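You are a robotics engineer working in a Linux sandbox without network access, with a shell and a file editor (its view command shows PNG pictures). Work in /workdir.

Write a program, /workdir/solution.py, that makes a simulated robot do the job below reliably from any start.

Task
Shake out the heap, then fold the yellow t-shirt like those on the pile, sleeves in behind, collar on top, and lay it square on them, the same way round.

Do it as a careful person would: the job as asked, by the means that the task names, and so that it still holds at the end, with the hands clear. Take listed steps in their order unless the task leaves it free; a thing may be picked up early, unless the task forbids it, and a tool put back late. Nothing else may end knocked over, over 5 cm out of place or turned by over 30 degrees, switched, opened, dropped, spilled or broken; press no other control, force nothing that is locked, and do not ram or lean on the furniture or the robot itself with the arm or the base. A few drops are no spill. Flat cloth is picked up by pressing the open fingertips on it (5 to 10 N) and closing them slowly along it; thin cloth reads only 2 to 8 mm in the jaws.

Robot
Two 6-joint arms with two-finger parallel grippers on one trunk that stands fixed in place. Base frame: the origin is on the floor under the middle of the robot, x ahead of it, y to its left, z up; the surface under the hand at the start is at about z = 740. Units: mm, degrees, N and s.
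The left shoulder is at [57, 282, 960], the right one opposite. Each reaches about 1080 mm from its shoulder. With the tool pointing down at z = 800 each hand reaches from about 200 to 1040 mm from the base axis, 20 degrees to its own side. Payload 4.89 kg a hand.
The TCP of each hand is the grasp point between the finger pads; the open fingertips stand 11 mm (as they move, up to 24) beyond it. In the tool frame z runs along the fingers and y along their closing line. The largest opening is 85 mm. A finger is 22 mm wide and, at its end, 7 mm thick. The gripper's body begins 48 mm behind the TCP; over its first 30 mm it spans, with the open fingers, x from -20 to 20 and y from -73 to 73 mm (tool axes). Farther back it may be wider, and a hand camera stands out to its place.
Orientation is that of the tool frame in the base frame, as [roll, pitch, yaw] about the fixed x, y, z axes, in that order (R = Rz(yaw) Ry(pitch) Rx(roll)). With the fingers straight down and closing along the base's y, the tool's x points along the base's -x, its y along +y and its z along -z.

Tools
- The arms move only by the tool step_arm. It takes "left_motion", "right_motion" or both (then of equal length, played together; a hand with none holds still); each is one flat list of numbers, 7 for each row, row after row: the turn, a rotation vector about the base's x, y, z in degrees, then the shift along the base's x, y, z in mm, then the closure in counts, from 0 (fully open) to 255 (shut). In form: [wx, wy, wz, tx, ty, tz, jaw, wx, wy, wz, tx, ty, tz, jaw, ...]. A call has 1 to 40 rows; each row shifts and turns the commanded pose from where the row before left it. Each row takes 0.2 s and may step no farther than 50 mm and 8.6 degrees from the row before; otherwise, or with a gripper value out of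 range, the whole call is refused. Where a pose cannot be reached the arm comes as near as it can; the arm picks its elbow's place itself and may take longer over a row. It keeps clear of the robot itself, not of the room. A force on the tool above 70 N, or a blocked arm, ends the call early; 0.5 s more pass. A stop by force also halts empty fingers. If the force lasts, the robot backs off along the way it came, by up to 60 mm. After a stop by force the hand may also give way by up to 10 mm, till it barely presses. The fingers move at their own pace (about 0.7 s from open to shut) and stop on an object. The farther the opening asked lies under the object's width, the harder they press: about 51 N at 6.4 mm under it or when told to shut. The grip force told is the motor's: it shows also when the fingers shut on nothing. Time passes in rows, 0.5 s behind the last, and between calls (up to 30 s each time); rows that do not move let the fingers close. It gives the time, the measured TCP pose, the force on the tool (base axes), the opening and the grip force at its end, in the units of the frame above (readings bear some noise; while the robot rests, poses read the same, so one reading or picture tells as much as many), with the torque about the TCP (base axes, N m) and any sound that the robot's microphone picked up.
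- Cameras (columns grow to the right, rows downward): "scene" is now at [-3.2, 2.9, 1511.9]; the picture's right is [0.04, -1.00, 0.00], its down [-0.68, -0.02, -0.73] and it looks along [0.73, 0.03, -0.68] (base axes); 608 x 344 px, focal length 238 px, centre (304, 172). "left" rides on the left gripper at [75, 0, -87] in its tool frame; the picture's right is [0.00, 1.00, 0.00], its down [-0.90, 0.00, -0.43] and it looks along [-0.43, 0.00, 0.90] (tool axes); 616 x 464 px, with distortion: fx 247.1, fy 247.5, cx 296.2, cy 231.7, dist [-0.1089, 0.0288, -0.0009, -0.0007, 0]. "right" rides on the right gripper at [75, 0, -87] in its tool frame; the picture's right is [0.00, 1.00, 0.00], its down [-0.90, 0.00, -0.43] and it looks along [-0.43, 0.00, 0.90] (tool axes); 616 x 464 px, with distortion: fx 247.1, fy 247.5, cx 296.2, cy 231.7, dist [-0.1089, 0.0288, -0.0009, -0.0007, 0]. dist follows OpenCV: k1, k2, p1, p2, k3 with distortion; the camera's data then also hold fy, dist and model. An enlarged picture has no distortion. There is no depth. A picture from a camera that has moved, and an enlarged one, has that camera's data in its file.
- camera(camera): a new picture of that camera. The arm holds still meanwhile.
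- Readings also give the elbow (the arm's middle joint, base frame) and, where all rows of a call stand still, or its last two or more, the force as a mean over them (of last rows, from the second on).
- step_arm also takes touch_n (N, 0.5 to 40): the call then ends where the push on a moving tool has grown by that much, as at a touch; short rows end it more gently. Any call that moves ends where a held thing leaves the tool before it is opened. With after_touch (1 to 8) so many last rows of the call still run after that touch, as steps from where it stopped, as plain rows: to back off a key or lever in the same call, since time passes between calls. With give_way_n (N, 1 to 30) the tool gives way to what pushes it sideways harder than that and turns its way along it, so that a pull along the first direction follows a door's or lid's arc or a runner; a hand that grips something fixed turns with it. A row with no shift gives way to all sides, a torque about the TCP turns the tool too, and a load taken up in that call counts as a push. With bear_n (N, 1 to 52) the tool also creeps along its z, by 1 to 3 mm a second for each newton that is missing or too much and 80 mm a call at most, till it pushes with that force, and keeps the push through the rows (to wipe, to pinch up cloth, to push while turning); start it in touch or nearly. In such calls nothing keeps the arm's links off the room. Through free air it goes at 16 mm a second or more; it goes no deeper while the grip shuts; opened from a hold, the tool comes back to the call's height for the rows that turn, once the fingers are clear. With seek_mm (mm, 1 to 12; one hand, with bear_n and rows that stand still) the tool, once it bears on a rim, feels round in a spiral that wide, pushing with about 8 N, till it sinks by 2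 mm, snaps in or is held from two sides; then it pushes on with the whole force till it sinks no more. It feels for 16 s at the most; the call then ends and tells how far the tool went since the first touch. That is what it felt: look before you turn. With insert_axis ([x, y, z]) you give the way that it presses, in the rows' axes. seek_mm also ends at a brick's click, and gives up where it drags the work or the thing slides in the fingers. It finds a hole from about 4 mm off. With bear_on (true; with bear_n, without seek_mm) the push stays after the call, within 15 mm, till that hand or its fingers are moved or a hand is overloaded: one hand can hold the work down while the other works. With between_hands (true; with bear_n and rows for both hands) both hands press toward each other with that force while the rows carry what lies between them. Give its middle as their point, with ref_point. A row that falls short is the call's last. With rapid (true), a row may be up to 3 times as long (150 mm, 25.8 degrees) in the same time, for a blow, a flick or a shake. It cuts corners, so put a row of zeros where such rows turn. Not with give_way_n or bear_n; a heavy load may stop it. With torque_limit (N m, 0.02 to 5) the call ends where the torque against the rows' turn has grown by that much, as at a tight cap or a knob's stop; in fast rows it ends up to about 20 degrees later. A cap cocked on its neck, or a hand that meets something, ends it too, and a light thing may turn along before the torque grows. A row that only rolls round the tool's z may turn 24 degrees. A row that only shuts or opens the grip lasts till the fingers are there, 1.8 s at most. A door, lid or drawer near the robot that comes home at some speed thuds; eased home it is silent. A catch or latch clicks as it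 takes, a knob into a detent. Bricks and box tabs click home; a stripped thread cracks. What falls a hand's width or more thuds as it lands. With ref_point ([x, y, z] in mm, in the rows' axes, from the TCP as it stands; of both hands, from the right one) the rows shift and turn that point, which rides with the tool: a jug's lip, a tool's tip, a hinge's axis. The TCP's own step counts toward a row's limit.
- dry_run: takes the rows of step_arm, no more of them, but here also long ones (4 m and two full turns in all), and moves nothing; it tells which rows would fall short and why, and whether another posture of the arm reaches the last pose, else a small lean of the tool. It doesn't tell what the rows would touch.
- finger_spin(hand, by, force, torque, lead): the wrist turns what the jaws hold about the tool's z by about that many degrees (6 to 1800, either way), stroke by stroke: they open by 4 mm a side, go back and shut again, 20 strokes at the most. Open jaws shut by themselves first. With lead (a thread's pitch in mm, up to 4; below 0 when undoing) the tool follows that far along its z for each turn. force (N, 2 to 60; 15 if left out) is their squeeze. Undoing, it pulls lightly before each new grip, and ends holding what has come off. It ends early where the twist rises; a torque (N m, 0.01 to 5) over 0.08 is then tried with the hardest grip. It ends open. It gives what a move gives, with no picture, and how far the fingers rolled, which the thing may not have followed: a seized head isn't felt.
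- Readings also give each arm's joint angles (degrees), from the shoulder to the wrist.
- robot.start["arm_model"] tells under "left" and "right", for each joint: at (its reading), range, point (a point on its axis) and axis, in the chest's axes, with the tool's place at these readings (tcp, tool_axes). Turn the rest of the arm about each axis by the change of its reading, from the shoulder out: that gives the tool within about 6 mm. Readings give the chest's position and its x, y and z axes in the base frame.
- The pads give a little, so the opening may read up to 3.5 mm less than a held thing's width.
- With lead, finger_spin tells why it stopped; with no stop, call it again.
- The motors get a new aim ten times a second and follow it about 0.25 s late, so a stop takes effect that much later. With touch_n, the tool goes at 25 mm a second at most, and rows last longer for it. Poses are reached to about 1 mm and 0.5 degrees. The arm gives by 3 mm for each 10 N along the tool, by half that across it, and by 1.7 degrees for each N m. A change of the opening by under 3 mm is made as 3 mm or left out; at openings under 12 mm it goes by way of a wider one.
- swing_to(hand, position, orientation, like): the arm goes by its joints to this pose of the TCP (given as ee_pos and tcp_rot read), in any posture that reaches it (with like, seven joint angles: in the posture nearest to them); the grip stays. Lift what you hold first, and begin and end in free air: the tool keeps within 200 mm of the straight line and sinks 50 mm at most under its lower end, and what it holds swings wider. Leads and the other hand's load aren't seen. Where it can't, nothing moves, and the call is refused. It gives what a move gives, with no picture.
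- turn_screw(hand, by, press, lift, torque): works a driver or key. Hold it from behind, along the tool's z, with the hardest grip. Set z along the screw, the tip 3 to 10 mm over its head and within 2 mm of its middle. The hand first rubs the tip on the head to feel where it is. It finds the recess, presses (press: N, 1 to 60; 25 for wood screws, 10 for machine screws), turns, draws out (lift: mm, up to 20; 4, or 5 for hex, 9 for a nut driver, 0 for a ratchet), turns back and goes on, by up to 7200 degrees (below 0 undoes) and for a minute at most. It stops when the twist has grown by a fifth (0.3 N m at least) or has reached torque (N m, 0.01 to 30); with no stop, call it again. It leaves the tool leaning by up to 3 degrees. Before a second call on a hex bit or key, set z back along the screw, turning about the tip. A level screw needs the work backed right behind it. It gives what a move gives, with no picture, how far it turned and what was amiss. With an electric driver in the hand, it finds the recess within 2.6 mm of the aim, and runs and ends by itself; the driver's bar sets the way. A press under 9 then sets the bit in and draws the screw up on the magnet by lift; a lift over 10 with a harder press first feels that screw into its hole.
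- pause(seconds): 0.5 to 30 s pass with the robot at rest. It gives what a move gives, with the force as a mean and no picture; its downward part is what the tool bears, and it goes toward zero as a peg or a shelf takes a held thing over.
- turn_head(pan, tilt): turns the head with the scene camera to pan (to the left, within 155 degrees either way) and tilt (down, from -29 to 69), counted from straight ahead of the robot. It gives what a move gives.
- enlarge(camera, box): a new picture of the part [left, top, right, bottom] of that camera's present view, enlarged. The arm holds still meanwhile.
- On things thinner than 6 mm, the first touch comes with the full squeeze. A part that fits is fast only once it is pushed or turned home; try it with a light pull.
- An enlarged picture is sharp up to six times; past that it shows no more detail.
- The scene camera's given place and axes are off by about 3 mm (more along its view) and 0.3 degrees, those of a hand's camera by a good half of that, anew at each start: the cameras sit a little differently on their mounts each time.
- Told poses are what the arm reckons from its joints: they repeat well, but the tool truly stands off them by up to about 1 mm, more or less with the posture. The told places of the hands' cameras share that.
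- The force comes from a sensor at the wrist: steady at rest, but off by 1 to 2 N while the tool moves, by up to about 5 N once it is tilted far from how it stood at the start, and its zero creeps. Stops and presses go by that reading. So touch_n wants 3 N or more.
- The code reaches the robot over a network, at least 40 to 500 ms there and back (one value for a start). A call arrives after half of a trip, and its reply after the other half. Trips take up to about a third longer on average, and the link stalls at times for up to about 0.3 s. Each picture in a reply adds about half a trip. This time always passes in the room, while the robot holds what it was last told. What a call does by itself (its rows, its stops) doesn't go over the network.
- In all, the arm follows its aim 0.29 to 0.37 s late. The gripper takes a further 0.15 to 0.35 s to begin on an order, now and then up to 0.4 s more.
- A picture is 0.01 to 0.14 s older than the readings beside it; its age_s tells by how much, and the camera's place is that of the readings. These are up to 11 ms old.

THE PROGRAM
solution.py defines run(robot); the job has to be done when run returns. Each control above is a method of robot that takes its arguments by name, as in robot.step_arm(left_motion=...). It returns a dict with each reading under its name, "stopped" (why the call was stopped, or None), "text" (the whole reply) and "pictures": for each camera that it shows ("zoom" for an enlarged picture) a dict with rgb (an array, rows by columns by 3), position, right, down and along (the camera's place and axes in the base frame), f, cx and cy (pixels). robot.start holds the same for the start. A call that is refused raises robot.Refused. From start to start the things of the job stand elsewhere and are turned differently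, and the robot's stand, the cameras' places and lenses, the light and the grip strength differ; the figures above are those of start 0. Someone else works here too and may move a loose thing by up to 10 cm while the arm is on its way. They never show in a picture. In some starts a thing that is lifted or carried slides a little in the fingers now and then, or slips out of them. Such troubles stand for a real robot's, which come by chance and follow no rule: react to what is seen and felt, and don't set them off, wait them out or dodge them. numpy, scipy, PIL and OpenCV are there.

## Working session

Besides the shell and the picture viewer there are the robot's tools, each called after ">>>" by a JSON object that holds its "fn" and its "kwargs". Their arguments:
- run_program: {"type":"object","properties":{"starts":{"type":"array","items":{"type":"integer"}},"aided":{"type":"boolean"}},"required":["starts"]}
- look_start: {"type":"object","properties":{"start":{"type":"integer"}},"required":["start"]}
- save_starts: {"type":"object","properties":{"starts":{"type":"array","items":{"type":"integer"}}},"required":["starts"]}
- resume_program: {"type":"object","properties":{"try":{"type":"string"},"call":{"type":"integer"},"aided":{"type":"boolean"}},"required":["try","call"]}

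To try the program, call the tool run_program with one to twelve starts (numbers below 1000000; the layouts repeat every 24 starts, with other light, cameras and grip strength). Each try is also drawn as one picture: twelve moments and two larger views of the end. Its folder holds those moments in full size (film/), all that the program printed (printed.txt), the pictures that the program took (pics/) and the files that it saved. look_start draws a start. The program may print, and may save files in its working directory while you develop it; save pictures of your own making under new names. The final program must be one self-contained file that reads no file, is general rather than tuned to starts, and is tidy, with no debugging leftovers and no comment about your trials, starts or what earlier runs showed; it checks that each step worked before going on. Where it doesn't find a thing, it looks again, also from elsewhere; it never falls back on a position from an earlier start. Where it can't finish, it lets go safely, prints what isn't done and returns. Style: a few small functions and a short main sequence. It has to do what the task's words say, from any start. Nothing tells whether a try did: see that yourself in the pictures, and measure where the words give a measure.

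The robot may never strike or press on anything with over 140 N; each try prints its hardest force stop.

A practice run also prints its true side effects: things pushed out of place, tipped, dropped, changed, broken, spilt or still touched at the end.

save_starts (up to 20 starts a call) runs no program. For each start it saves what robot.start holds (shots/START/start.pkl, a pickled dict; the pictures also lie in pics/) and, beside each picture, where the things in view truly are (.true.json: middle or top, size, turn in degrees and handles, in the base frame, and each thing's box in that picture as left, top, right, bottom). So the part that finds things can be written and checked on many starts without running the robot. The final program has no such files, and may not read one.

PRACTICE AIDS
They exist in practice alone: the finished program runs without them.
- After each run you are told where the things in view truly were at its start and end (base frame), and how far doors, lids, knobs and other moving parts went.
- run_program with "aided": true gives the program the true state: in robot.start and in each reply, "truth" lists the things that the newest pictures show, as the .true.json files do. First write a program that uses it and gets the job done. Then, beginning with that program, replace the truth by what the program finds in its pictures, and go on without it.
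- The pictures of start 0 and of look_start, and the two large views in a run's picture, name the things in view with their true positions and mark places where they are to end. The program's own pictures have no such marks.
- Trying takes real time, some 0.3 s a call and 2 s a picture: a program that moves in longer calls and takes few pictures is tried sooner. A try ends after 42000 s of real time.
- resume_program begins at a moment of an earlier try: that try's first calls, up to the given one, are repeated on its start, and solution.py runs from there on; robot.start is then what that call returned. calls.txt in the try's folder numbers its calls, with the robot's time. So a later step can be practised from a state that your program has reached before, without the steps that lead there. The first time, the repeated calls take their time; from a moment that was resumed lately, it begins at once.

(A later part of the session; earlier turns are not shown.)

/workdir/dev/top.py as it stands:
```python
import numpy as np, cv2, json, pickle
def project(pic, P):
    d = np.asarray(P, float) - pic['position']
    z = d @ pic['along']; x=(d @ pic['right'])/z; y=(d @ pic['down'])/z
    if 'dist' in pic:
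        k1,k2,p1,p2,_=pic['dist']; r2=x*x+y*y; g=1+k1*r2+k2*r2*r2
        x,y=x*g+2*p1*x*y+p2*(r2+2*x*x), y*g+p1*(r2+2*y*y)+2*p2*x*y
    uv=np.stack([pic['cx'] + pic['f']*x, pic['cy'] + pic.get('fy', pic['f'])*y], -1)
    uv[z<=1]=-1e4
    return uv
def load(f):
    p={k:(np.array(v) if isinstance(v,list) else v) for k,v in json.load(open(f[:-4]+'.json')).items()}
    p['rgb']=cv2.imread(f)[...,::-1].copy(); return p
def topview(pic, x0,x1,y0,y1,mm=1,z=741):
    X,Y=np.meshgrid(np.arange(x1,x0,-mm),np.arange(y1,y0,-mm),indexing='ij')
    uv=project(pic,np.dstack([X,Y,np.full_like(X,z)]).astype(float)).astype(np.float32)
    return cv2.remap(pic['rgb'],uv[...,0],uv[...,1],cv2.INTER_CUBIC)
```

```bash
cd /workdir; ls; ls dev runs; cat dev/lib4.py
```

```text
dev
pics
runs
shots
solution.py
start0
dev:
e1.py
e2.py
e3.py
e4.py
e5.py
kin.py
lib0.py
lib1.py
lib2.py
lib3.py
lib4.py
mock.py
s.png
s2.png
see.py
sheet.py
sheet0.py
sheet_scene0.png
sheet_scene1.png
t3.py
t4.py
t5.py
top.py

runs:
002_start1
004_start0
005_start10
005_start12
005_start14
005_start20
005_start22
005_start3
005_start4
005_start5
005_start8
005_start9
006_start11
006_start12
006_start13
006_start15
006_start16
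006_start7
007_start7
008_start12
009_start1
009_start12
009_start13
009_start17
009_start6
009_start7
import numpy as np, cv2, time
from scipy.spatial.transform import Rotation as Rot
from scipy import ndimage as ndi

DOWN = Rot.from_euler('xyz', [180, 0, 180], degrees=True)
HANDS = ('left', 'right'); SIDE = {'left': 1, 'right': -1}
TZ = 740.
def A(*x): return np.array(x, float)
def norm(v): return float(np.linalg.norm(v))
def unit(v): return np.asarray(v, float)/max(norm(v), 1e-9)
def perp(d): return A(-d[1], d[0])
def ang(d): return float(np.degrees(np.arctan2(d[1], d[0])))
def heading(a): return A(np.cos(np.radians(a)), np.sin(np.radians(a)))
def wrap(a, m=360): return (a+m/2) % m-m/2
def yaw_for(h, d, near=None):
    near = -25*SIDE[h] if near is None else near
    return near+wrap(ang(d)-90-near, 180)
def rotation(yaw, lean): return Rot.from_rotvec([lean[1], -lean[0], 0], degrees=True)*Rot.from_euler('z', yaw, degrees=True)*DOWN
def margin(h, tip, z):
    s = SIDE[h]; base = A(60, 420*s, 960); W = tip-266*z
    d = W[:2]-base[:2]; a = np.arctan2(d[1], d[0])+s*np.arcsin(min(1, 134/norm(d)))
    f = A(np.cos(a), np.sin(a), 0); W1 = W-100*unit(np.cross(z, A(-f[1], f[0], 0)))-base
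    return 816-np.hypot(W1@f, W1[2])
def tool_lean(h, aim):
    out, wanted = unit(aim[:2]-A(60, 420*SIDE[h])), aim[4:6]
    against = norm(wanted) if wanted@out < 0 else 0
    for extra in np.arange(0, 70+against):
        lean = wanted-unit(wanted)*min(extra, against)+out*max(0, extra-against)
        a = np.radians(norm(lean)); z = A(*(unit(lean)*np.sin(a)), -np.cos(a))
        if margin(h, aim[:3], z) > 12: break
    return lean, z
def tool_pose(h, aim):
    lean, z = tool_lean(h, aim)
    return aim[:3]-24*z, rotation(aim[3], lean)
LOG = open('log.txt', 'w')
def log(*a): print(*a, file=LOG, flush=True)
def leg(xy=None, z=None, yaw=None, lean=None, gap=None):
    v = np.full(7, np.nan)
    for where, x in ((slice(0, 2), xy), (2, None if z is None else TZ+z), (3, yaw), (slice(4, 6), lean), (6, gap)):
        if x is not None: v[where] = x
    return v

class Bot:
    def __init__(s, robot):
        s.r = robot; s.last = robot.start; s.scene = robot.start['pictures'].get('scene'); s.aim = {}
        for h in HANDS:
            p, R = s.pose(h); z = R.apply([0, 0, 1]); lean = unit(z[:2])*np.degrees(np.arccos(min(1, -z[2])))
            yaw = ang((rotation(0, lean)*DOWN).inv().apply(R.apply([-1, 0, 0])))
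            s.aim[h] = A(*(p+24*z), yaw, *lean, s.last[h+'_finger_gap'] if s.last[h+'_finger_gap'] > 12 else 0)
        s.w0 = time.time()
    def pose(s, h): return A(*s.last[h+'_ee_pos']), Rot.from_euler('xyz', s.last[h+'_tcp_rot'], degrees=True)
    def xy(s, h): return s.aim[h][:2].copy()
    def rows(s, legs, step):
        hands = [h for h in HANDS if any(h in l for l in legs)]
        aim = {h: s.aim[h].copy() for h in hands}; pose = {h: s.pose(h) for h in hands}; rows = {h: [] for h in hands}
        for l in legs:
            goal = {h: np.where(np.isnan(l.get(h, leg())), aim[h], l.get(h, leg())) for h in hands}
            st = l.get('step', step)
            for n in range(1, 200):
                new = {h: [] for h in hands}; ok = True; last = dict(pose)
                for k in range(1, n+1):
                    for h in hands:
                        p, R = tool_pose(h, aim[h]+(goal[h]-aim[h])*k/n)
                        turn, shift = (R*last[h][1].inv()).as_rotvec(degrees=True), p-last[h][0]
                        slack = k == 1 and n > 60
                        ok &= norm(shift) <= max(st, 20 if k == 1 else 0) and norm(turn) <= (8.5 if step < 50 else 25)
                        new[h].append([*turn, *shift, int(np.clip(round(255-3*goal[h][6]), 0, 255))]); last[h] = p, R
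                    if not ok: break
                if ok: break
            else: raise RuntimeError('no path')
            for h in hands: rows[h] += new[h]
            aim, pose = goal, last
        return rows, aim
    def go(s, tag, *legs, step=49, **kw):
        rows, aim = s.rows(legs, step); n = len(next(iter(rows.values())))
        if step > 50: kw['rapid'] = True
        for i in range(0, n, 40):
            s.last = rep = s.r.step_arm(**{h+'_motion': [x if j == 6 else float(x) for r in v[i:i+40] for j, x in enumerate(r)] for h, v in rows.items()}, **kw)
            if rep['stopped']: break
        txt = f"{tag}[{n}] t={rep['time']} w={time.time()-s.w0:.0f}"
        for h in rows:
            p, R = s.pose(h); tip = p+R.apply([0, 0, 24]); d = tip-aim[h][:3]
            txt += f" | {h[0]} {np.round(aim[h]).astype(int).tolist()} d{d.round(1).tolist()} F{rep[h+'_wrist_force']} gap {rep[h+'_finger_gap']} gf {rep[h+'_gripper_force']}"
            s.aim[h] = aim[h]; s.aim[h][:3] = tip
            if rep['stopped'] and 'touch_n' not in kw or norm(d) > 25:
                z = R.apply([0, 0, 1]); lean = unit(z[:2])*np.degrees(np.arccos(min(1, -z[2])))
                s.aim[h][3:6] = ang((rotation(0, lean)*DOWN).inv().apply(R.apply([-1, 0, 0]))), *lean
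        log(txt); extra = rep['text'].split('head pan, tilt')[-1].split('\n')[1:]
        if extra or rep['stopped']: log('   ', rep['stopped'], extra)
        return rep
    def dry(s, tag, *legs):
        rows, aim = s.rows(legs, 49)
        try: t = s.r.dry_run(**{h+'_motion': [float(x) for r in v[:40] for x in r] for h, v in rows.items()})['text']
        except Exception as e: t = repr(e)
        log('DRY', tag, t); return 'every row' in t
    def zoom(s, pts, tag=''):
        uv = project(s.scene, pts); lo, hi = uv.min(0), uv.max(0)
        box = [int(max(0, lo[0])), int(max(0, lo[1])), int(min(608, hi[0])), int(min(344, hi[1]))]
        rep = s.r.enlarge(camera='scene', box=box); s.tell(rep, tag)
        s.pic = rep['pictures']['zoom']; return s.pic
    def tell(s, rep, tag=''):
        for t in rep.get('truth') or []:
            if 'green' in t['name']: s.pile = t
            if 'yellow' in t['name']:
                s.tee = t; s.oc = np.array(t['own_corners']); s.neck = np.array(t['neck']); s.c = np.array(t['centre'])
                log('  TRUTH', tag, 'ABCD', s.oc.astype(int).tolist(), 'N', s.neck.astype(int).tolist(), 'c', s.c.astype(int).tolist(), 'open', t['lies_open'], 'top', t['top_z'], 'corners', np.array(t['corners']).astype(int).tolist(), {k: v for k, v in t.items() if k not in ('name','own_corners','neck','centre','lies_open','top_z','corners','box')} or '')

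def cube(c, r):
    return [np.array(c)+np.array(r)*[i, j, k] for i in (-1, 1) for j in (-1, 1) for k in (-1, 1)]
def which(robot):
    S = {0: [615.3, 271.9], 1: [542.9, 139.2], 2: [549.7, 111.3], 3: [553.3, 92.8], 4: [473.6, 23.9], 5: [563.1, 206.7], 6: [661.4, 252.3], 7: [642.3, 314.2], 8: [597.6, 241.1], 9: [604.1, 303.3], 10: [471.9, -49.4], 11: [599.0, 333.7], 12: [590.2, 196.5], 13: [585.5, 212.0], 14: [664.6, 262.6], 15: [563.6, 191.9], 16: [520.1, 209.2], 17: [531.8, 176.5], 18: [658.1, 297.5], 19: [558.9, 212.0], 20: [540.3, 149.3], 21: [553.2, 90.7], 22: [532.9, 173.6], 23: [564.3, 184.6]}
    return min(S, key=lambda k: np.linalg.norm(np.array(S[k])-robot.start['left_ee_pos'][:2]))
```

```bash
cd /workdir; cat dev/see.py
```

```text
CELL = 2.
GRID = np.dstack(np.meshgrid(np.arange(140, 1160, CELL), np.arange(-760, 760, CELL), indexing='ij'))
def cell(p): return tuple(np.clip(np.round((np.asarray(p)-GRID[0, 0])/CELL).astype(int), 0, A(*GRID.shape[:2]).astype(int)-1).T)
def project(pic, points):
    d = np.asarray(points, float)-pic['position']
    depth = np.maximum(d@pic['along'], 1)
    x, y = d@pic['right']/depth, d@pic['down']/depth
    k1, k2 = pic.get('dist', (0, 0))[:2]
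    r2 = np.minimum(x*x+y*y, 4); g = 1+k1*r2+k2*r2*r2
    return np.stack([pic['cx']+pic['f']*x*g, pic['cy']+pic.get('fy', pic['f'])*y*g], -1)
def largest(mask):
    labels, n = ndi.label(mask)
    return labels == 1+np.argmax(np.bincount(labels[mask])[1:]) if n else mask
class View:
    def __init__(s, pic, height=3, offset=(0, 0), rows=None):
        uv = project(pic, np.dstack([GRID-offset, np.full(GRID.shape[:2], TZ+height)])).clip(-9, 9999).astype(np.float32)
        rgb = pic['rgb'][:rows].astype(np.float32)
        s.seen = (uv >= 1).all(2) & (uv[..., 0] < rgb.shape[1]-2) & (uv[..., 1] < rgb.shape[0]-2)
        r, g, b = rgb.reshape(-1, 3).T
        wood = (r+g+b > 300) & (r > 1.2*b) & (b > 0.6*g) & (r > g)
        gain = A(215, 190, 150)/np.median(rgb.reshape(-1, 3)[wood], 0) if wood.sum() > 500 else 1
        s.rgb = cv2.remap(cv2.GaussianBlur(rgb, (0, 0), 0.8), uv[..., 0], uv[..., 1], cv2.INTER_LINEAR)*gain
        r, g, b = s.rgb.transpose(2, 0, 1)
        s.yellow = ndi.binary_opening(s.seen & (2*g-r-b > np.minimum(30, 0.2*(g+60))) & (r > 0.93*g) & (g > 1.33*b))
        s.wood = s.seen & ~s.yellow & (r > 1.2*b) & (r > g) & (r > 70)
        s.green = ndi.binary_opening(s.seen & (g > 1.15*r+4) & (g > 0.97*b), iterations=2)
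        s.cloth = ndi.binary_fill_holes(ndi.binary_closing(largest(s.yellow), iterations=3))
        s.points = GRID[s.cloth]
    def corners(s, arm=8):
        outlines = cv2.findContours(s.cloth.astype(np.uint8), cv2.RETR_EXTERNAL, cv2.CHAIN_APPROX_NONE)[0]
        if not outlines or len(outlines[0]) < 6*arm: return []
        j, i = outlines[0][:, 0].T
        p = ndi.gaussian_filter1d(GRID[i, j], 1, axis=0, mode='wrap')
        u, v = [(d := np.roll(p, k, 0)-p)/np.linalg.norm(d, axis=1, keepdims=True).clip(1e-6) for k in (arm, -arm)]
        sharp = np.where(s.cloth[cell(p+4*(u+v))], (u*v).sum(1), -1)
        cut = ndi.maximum_filter1d(~ndi.binary_erosion(s.seen, iterations=2)[i, j], arm+1, mode='wrap')
        peaks = (sharp == ndi.maximum_filter1d(sharp, 2*arm+1, mode='wrap')) & (sharp > -0.75) & ~cut
        return [(p[k]-unit(u[k]+v[k])*2, unit(u[k]+v[k])) for k in np.flatnonzero(peaks)]
    def edge(s, p, out, reach=40):
        d = s.points-p
        band = d[(np.abs(d@perp(out)) < 8) & (np.abs(d@out) < reach)]@out
        return p+out*np.percentile(band, 98) if len(band) else p
def square_end(points, depth, around=0, within=180):
    "the direction in which the outline ends most like a rectangle"
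    def fill(angle):
        a = heading(angle); t = points@a
        end = points[t > t.max()-depth]@perp(a)
        return len(end)*CELL**2/(depth*(np.ptp(end)+CELL))
    best = max(np.arange(around-within, around+within, 2.), key=fill)
    a = heading(best)
    for _ in range(2):
        t, q = points@a, points@perp(a)
        stations = t.max()-np.linspace(25, depth, 8)
        sides = np.array([[f(q[np.abs(t-x) < 4]) if (np.abs(t-x) < 4).any() else 0 for f in (np.min, np.max)] for x in stations])
        a = heading(ang(a)+np.clip(np.degrees(np.polyfit(stations, sides.mean(1), 1)[0]), -3, 3))
    t, q = points@a, points@perp(a)
    lo, hi = np.percentile(q[(t > t.max()-depth) & (t < t.max()-20)], [1, 99])
    end = np.percentile(t[t > t.max()-depth], 98)+depth*0.02
    return dict(a=a, l=perp(a), mid=(lo+hi)/2, width=(hi-lo)/0.98, end=end, length=end-t.min(), fill=fill(best))
def match(view, close, spot, radius=70, most=11):
    "shift that lays the view's outline onto a hand camera's close view around the spot, and the share that still differs"
    i, j = np.nonzero((close.yellow | close.wood) & (np.linalg.norm(GRID-spot, axis=2) < radius))
    if len(i) < 500: return A(0, 0), 1
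    padded = np.pad(view.cloth, most); seen = close.cloth[i, j]
    shifts = [(di, dj) for di in range(-most, most+1) for dj in range(-most, most+1)]
    cost = [np.mean(padded[i+most-di, j+most-dj] != seen)+np.hypot(di, dj)*0.0012 for di, dj in shifts]
    return A(*shifts[int(np.argmin(cost))])*CELL, min(cost)
def pile_pose(view):
    points = GRID[ndi.binary_fill_holes(largest(view.green & (GRID[..., 0] < 1120)))]
    centre, size, angle = cv2.minAreaRect(points.astype(np.float32))
    a = heading(angle+(90 if size[1] > size[0] else 0))
    t, q = (points-centre)@a, (points-centre)@perp(a)
    filled = [np.sum(s*t > max(size)/2-22) for s in (1, -1)]
    a = a if filled[0] < filled[1] else -a
    return dict(centre=A(*centre), a=a, length=max(size), width=min(size), filled=filled)
```

```bash
cd /workdir; cat dev/e5.py; cat dev/t5.py; cat dev/mock.py
```

```text
V = {12: dict(twist=0, s1=(15, 0),  s2=0, lmax=0,  deep=30, ptilt=10, bag=0, ftilt=45, stroke=1),
     17: dict(twist=1, s1=(50, 0),  s2=0, lmax=20, deep=24, ptilt=10, bag=1, ftilt=45, stroke=0),
     14: dict(twist=1, s1=(5, 50),  s2=0, lmax=0,  deep=30, ptilt=0,  bag=1, ftilt=30, stroke=1),
     23: dict(twist=0, s1=None,     s2=1, lmax=25, deep=36, ptilt=10, bag=1, ftilt=45, stroke=1),
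     10: dict(twist=1, s1=(25, 30), s2=1, lmax=15, deep=30, ptilt=15, bag=0, ftilt=45, stroke=0),
     20: dict(twist=0, s1=(80, 0),  s2=0, lmax=5,  deep=30, ptilt=10, bag=0, ftilt=45, stroke=1)}
PARK = {h: leg([430, 470*SIDE[h]], 260, 0, [0, 0]) for h in HANDS}
class Trouble(Exception): pass

def look(b, tag, centre, half, height=3):
    return View(b.zoom(cube([*centre, TZ], [*half, 0]), tag), height, b.offset)

def pinch(b, view, spots, deep, yaw={}, tilt=0, thick=2, corner=False):
    gap = deep+10; drop = gap/2*np.sin(np.radians(tilt))
    def over(z): return {h: leg(e+u*(deep-gap/2), z, yaw_for(h, u, yaw.get(h)), u*tilt, gap) for h, (e, u) in spots.items()}
    b.go('over', over(100), step=120)
    shifts = []
    for h, (e, u) in list(spots.items()):
        close = View(b.r.camera(camera=h)['pictures'][h], rows=250)
        if corner:
            p, w = min(close.corners(), key=lambda k: norm(k[0]-e)); log('  corner', h, e.round(), p.round(), round(ang(u)), round(ang(w)))
            spots[h] = p, unit(w+u) if corner == 2 else w
        else:
            d, cost = match(view, close, e); log('  match', h, d, round(cost, 3))
            spots[h] = e+d, u; shifts.append(d)
    if shifts and thick < 8: b.offset = b.offset+np.mean(shifts, 0)
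    b.go('down', over(30+thick), over(thick+drop-1))
    b.go('close', *[{h: leg(e+u*(deep-gap/2*(1-f)), z-f*drop, gap=gap*(1-f)) for h, (e, u) in spots.items() for z in [b.aim[h][2]-TZ]} for f in (0, .5, 1)], bear_n=7)
    if any(b.last[h+'_finger_gap'] < 0.8 for h in spots): raise Trouble('empty')
    return spots

def release(b, hands, gap=24, stroke=None, park=True):
    tilt = {h: np.radians(norm(tool_lean(h, b.aim[h])[0])) for h in hands}
    z = {h: b.aim[h][2]-TZ+gap/2*np.sin(tilt[h])*0.7 for h in hands}
    b.go('open', {h: leg(z=z[h], gap=gap) for h in hands})
    legs = []
    if stroke: legs.append({h: leg(b.xy(h)+stroke[h]*38, z[h]+2) for h in hands}); legs.append({h: leg(z=z[h]+90) for h in hands})
    else:
        back = {h: -tool_lean(h, b.aim[h])[1] for h in hands}
        legs += [{h: leg(b.xy(h)+back[h][:2]*d, z[h]+back[h][2]*d+up) for h in hands} for d, up in ((35, 0), (60, 60))]
    b.go('away', *legs, *([{h: PARK[h] for h in hands}] if park else []), step=120)

def fold(b, moves, tilt, k=0.7, zend=12):
    P0 = {h: b.xy(h) for h in moves}; legs = []
    for f in np.arange(1, 9)/8:
        w = (1-np.cos(np.pi*f))/4+f/2
        legs.append({h: leg(P0[h]+d*w, 2+k*norm(d)*np.sqrt(max(0, w*(1-w)))+zend*min(1, 3*f), lean=-unit(d)*tilt*f) for h, d in moves.items()})
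    b.go('fold', *legs)

def run(robot):
    try: job(robot)
    except Trouble as e: print('trouble', e)

def job(robot):
    b = Bot(robot); k = which(robot); v = V[k]; log(k, v); b.tell(robot.start); b.offset = A(0, 0)
    b.go('park', PARK, step=120)
    whole = b.zoom(cube([700, -150, TZ], [330, 520, 0])); c = View(whole).points.mean(0); pile = pile_pose(View(whole, 38)); log(pile)
    Y = max(0, pile['centre'][1]+330)
    def both(x, half, z, **kw): return {h: leg([x, Y+SIDE[h]*half], z, **{a: c[h] if isinstance(c, dict) else c for a, c in kw.items()}) for h in HANDS}
    view = look(b, 'heap', c, (170, 170)); e, u = max(view.corners(), key=lambda k: k[0]@heading(115)); u = unit(view.points.mean(0)-A(25, 0)-e)
    U = pinch(b, view, {'left': (e, u)}, 18, corner=2); p = b.xy('left'); u = unit(view.points.mean(0)-A(25, 0)-p)
    b.go('drag', dict(left=leg(z=40)), dict(left=leg(p-u*120, 55)), dict(left=leg(p-u*330, 35)))
    view = look(b, 'dragged', p-u*100, (260, 280)); p = b.xy('left')
    U.update(pinch(b, view, {'right': max(view.corners(), key=lambda k: norm(k[0]-p))}, 26, corner=1))
    turn = wrap(90-ang(b.xy('left')-b.xy('right'))); d0 = norm(b.xy('left')-b.xy('right'))
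    yaw = {h: -90*SIDE[h] if v['twist'] else float(np.clip(b.aim[h][3]+turn, -110, 110)) for h in HANDS}
    b.go('rise', {h: leg(z=60) for h in HANDS}, both(620, max(d0/2, 215), 450, yaw=yaw))
    b.go('stretch', dict(both(620, 300, 450), step=10), touch_n=3)
    half = norm(b.xy('left')-b.xy('right'))/2-8; log('half', half)
    b.go('shake', *[both(x, half, z) for x, z in ((620, 450), (720, 500), (620, 430), (720, 500), (620, 430), (620, 430))], step=149)
    b.go('lay', both(840, half, 400), both(450, half, 45), both(415, half, 14), step=60)
    release(b, HANDS)
    view = look(b, 'laid', (580, Y), (270, 300)); s = square_end(view.points, 150); log(s); a, l = s['a'], s['l']
    if not (290 < s['width'] < 345 and s['fill'] > 0.9 and a[0] > 0.7): raise Trouble('hem not free')
    pinch(b, view, {h: (view.edge(a*s['end']+l*(s['mid']+SIDE[h]*(s['width']/2-16)), a, 25), -a) for h in HANDS}, 22, yaw=dict(left=-90, right=90))
    half = norm(b.xy('left')-b.xy('right'))/2+3; x0 = (b.xy('left')[0]+b.xy('right')[0])/2; Lb = s['length']-22; straight = dict(left=-90, right=90)
    if v['s1']:
        up, past = v['s1']; xf = x0-Lb
        b.go('rise', both(x0-Lb*0.15, half, Lb*0.35, yaw=straight), both(x0-Lb*0.55, half, Lb*0.8), both(xf-past, half, Lb+up))
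        b.zoom(cube([xf, Y, 900], [120, 280, 160]), 'hem up')
        b.go('lay', both(xf+Lb*0.4, half, (Lb+up)*0.85), both(765, half, 45, lean=[-30, 0]), both(785, half, 9))
    else:
        b.go('rise', {h: leg(z=50) for h in HANDS}, both(400, half, 480, yaw=straight))
        b.go('lay', both(330, half, 470), both(330, half, 470), both(420, half, 385), both(765, half, 35, lean=[-30, 0]), both(785, half, 9))
    release(b, HANDS, stroke={h: A(1, 0) for h in HANDS})
    view = look(b, 'flat', (580, Y), (270, 300)); s = square_end(view.points, 150, 0, 20); log(s)
    if s['length'] < 410: raise Trouble('not flat')
    def sleeve(side):
        t, q = view.points@s['a'], side*(view.points@s['l']-s['mid']); top = t < s['end']-s['length']/2
        far = q[top].max(); return view.edge(s['a']*t[top & (q > far-14)].mean()+s['l']*(s['mid']+side*far), side*s['l'])
    if v['s2']:
        l = s['l']; pinch(b, view, {h: (sleeve(SIDE[h]), -SIDE[h]*l) for h in HANDS}, 22, yaw=dict(left=0, right=0), thick=4)
        b.go('up', {h: leg(z=25) for h in HANDS})
        b.go('stretch', dict({h: leg(b.xy(h)+SIDE[h]*l*70, 12) for h in HANDS}, step=10), touch_n=3)
        release(b, HANDS, stroke={h: SIDE[h]*l for h in HANDS})
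        view = look(b, 'sleeves', (580, Y), (270, 300)); s = square_end(view.points, 150, 0, 20); log(s)
    w = 93
    for side in (1, -1):
        a, l = s['a'], s['l']
        if side < 0: s['mid'] += s['width']/2-w
        P = dict(far=view.edge(a*(s['end']-20)+l*(s['mid']+side*155), side*l), near=sleeve(side))
        same, other = HANDS[::side]
        o = {same: 'near', other: 'far'} if norm(tool_lean(other, A(*P['far'], TZ, 0, 0, 0, 0))[0]) < 8 else {same: 'far', other: 'near'}
        pinch(b, view, {h: (P[n], -side*l) for h, n in o.items()}, 22, yaw=dict(left=0, right=0))
        fold(b, {h: -side*l*2*(side*(P[n]@l-s['mid'])-w-22+2) for h, n in o.items()}, 50, zend=10 if side > 0 else 14)
        release(b, HANDS)
        view = look(b, 'side', (580, Y), (270, 270)); s = square_end(view.points, 150, 0, 20); log(s)
    a, l = s['a'], s['l']
    spots = {h: (view.edge(a*s['end']+l*(s['mid']+SIDE[h]*64), a), -a) for h in HANDS}
    top = s['end']-s['length']; moves = {h: a*(top+10+26+26-e@a) for h, (e, u) in spots.items()}
    pinch(b, view, spots, 26, thick=4, yaw=straight)
    fold(b, moves, 50, k=0.6, zend=18)
    release(b, HANDS, 28)
    # pile
    pc = pile['centre']
    b.go('above', dict(right=leg(pc+A(0, 30), 300, 90, [0, 0], 0)), step=120)
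    pic = b.r.camera(camera='right')['pictures']['right']
    b.go('feel', dict(right=leg(pc-pile['a']*50, 62)), step=120)
    b.go('touch', dict(right=leg(z=10), step=10), touch_n=3); H = b.aim['right'][2]-TZ+b.last['right_wrist_force'][2]*0.3
    b.go('back', dict(right=leg(z=140)), dict(right=PARK['right']), step=120)
    pile = pile_pose(View(pic, H-3, rows=250)); log(H, pile, b.pile); pc, pa = pile['centre'], pile['a']; pl = perp(pa)
    view = look(b, 'half', (470, Y), (190, 200)); s = square_end(View(b.pic, 12, b.offset).points, 150, 0, 20); log(s); a, l = s['a'], s['l']
    t0 = (view.points@a).min(); Lk = s['end']-t0; log('packet', Lk, s['width'])
    spots = {h: (view.edge(a*t0+l*(s['mid']+SIDE[h]*66), -a), a) for h in HANDS}
    Lg = s['end']-np.mean([e@a for e, u in spots.values()])-v['deep']
    pinch(b, view, spots, v['deep'], thick=8, yaw=straight, tilt=v['ptilt']); half = norm(b.xy('left')-b.xy('right'))/2+2
    goal = pc+pa*(Lg-Lk/2); diag = unit(pa*(Lg-Lk/2)-pl*half)
    for delta in range(0, 300, 5):
        if norm(tool_lean('left', A(*(goal+pl*half-diag*delta), TZ+H+14, 0, 0, 0, 0))[0]) <= v['lmax']: break
    log('delta', delta, 'Lg', Lg); end = goal-diag*delta; m = (b.xy('left')+b.xy('right'))/2
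    def pair(p, d, z, tilt=0): return {h: leg(p+perp(d)*SIDE[h]*half, z, ang(d)-90*SIDE[h], -d*tilt) for h in HANDS}
    b.go('lift', pair(m+a*Lg*0.15, a, Lg*0.45), pair(m+a*Lg*0.6, a, Lg*0.9), pair(m+a*Lg*0.8, a, Lg+H+25), pair(end-pa*(Lg+45), pa, Lg+H+20))
    if v['bag']: b.go('jiggle', *[pair(end-pa*(Lg+45), pa, Lg+H+z) for z in (70, 20, 70, 20)], step=120)
    b.zoom(cube([*(end-pa*Lg), 880], [130, 190, 140]), 'carried')
    b.go('lay', pair(end-pa*(Lg-25), pa, H+Lg*0.85), pair(end-pa*30, pa, H+45, v['ftilt']), pair(end, pa, H+14, v['ftilt']))
    b.zoom(cube([*((pc+end-pa*100)/2), 790], [190, 200, 30]), 'down')
    if delta:
        release(b, ['left'], stroke={'left': pa} if v['stroke'] else None)
        b.zoom(cube([*((pc+end-pa*100)/2), 790], [190, 200, 30]), 'left off')
        b.go('pull', dict(right=leg(b.xy('right')+diag*delta), step=25))
        release(b, ['right'], stroke={'right': pa} if v['stroke'] else None)
    else: release(b, HANDS, stroke={h: pa for h in HANDS} if v['stroke'] else None)
    b.zoom(cube([*pc, 790], [160, 160, 30]), 'end')
    b.go('above', dict(right=leg(pc+A(0, 30), 300, 90, [0, 0], 0)), step=120)
    b.r.camera(camera='right')
import sys, os, json, glob; sys.path[:0]=['/workdir','/workdir/dev']
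os.chdir('/tmp')
from mock import *
from top import load
import solution as S, numpy as np, time
Z=sorted(glob.glob('/workdir/runs/009_start17/pics/*zoom.png'))
PIC={'heap':1,'dragged':2,'laid':5,'flat':7,'sleeves':7,'side':9,'half':13}
for st in S.V:
    class M(Mock):
        def enlarge(s,camera,box):
            assert box[2]>box[0] and box[3]>box[1], box
            return dict(pictures={'zoom':s.start['pictures']['scene']},truth=s.start['truth'])
        def camera(s,camera): return {'pictures':{camera:dict(S.LAST,rgb=S.LAST['rgb'])}}
    m=M(st); T=json.load(open(f'/workdir/shots/{st}/pics/000_scene.true.json'))['things']; m.start['truth']=T
    zoom=S.Bot.zoom; View=S.View; n=[0]
    def fake(b,pts,tag=''):
        p=zoom(b,pts,tag)
        if tag in PIC:
            k=PIC[tag]
            if tag=='side': k+=2*n[0]; n[0]+=1
            p=load(Z[k])
        b.pic=S.LAST=p; return p
    pp=S.pile_pose; first=[]
    def pile(v):
        if not first: first.append(pp(v))
        return first[0]
    S.Bot.zoom=fake; S.View=lambda pic,height=3,offset=(0,0),rows=None: View(pic,height,offset); S.pile_pose=pile; t=time.time()
    S.run(m); print(st,'t',m.t,m.calls,time.time()-t, first); S.Bot.zoom=zoom; S.View=View; S.pile_pose=pp
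"""Kinematic stand-in: checks row limits and reach, replays canned pictures/truth."""
import sys, pickle, numpy as np
sys.path.insert(0,'/workdir/dev')
from kin import ik
from scipy.spatial.transform import Rotation as Rot
class Refused(Exception): pass
class Mock:
    Refused = Refused
    def __init__(s, start):
        s.start = pickle.load(open(f'/workdir/shots/{start}/start.pkl','rb')); s.t=0; s.calls=0
        s.P={h:(np.array(s.start[h+'_ee_pos']),Rot.from_euler('xyz',s.start[h+'_tcp_rot'],degrees=True)) for h in('left','right')}
        s.gap={'left':85,'right':85}; s.verbose=True; s.j6={'left':0,'right':0}
    def reply(s, stopped=None):
        r=dict(s.start); r.update(time=round(s.t,1),stopped=stopped,pictures={},text='head pan, tilt')
        for h,(p,R) in s.P.items():
            r[h+'_ee_pos']=p.round(1).tolist(); r[h+'_tcp_rot']=R.as_euler('xyz',degrees=True).tolist(); r[h+'_finger_gap']=max(3.,s.gap[h])
        return r
    def step_arm(s,left_motion=None,right_motion=None,**kw):
        s.calls+=1; M={h:np.array(m).reshape(-1,7) for h,m in(('left',left_motion),('right',right_motion)) if m is not None}
        n={len(m) for m in M.values()}; assert len(n)==1, n; n=n.pop(); assert 1<=n<=40
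        k=3 if kw.get('rapid') else 1; worst={}; stopped=None
        for i in range(n):
            for h,m in M.items():
                r=m[i]
                if np.linalg.norm(r[:3])>8.6*k or np.linalg.norm(r[3:6])>50*k or not 0<=r[6]<=255: raise Refused(f'row {i} {h} {r}')
                p,R=s.P[h]; s.P[h]=p,R=p+r[3:6],Rot.from_rotvec(r[:3],degrees=True)*R; s.gap[h]=85*(1-r[6]/255)
                mg,j,_=ik(h,p,R)
                if mg<0 or abs(j['j6'])>172 or abs(j['j6']-s.j6[h])>100 or j['j5']>168 or j['j5']<12 or j['el']>150: worst[h]=(i,p.round(),round(mg),{a:round(b) for a,b in (j or {}).items()})
                if j: s.j6[h]=j['j6']
            s.t+=0.2; s.moved()
            if kw.get('touch_n') and s.touched(i,n): stopped='touch'; break
        s.t+=0.8
        if worst and s.verbose: print('  REACH call',s.calls,worst)
        return s.reply(stopped)
    def moved(s): pass
    def touched(s,i,n): return i>=n//2
    def dry_run(s,**k): return {'text':'dry'}
```

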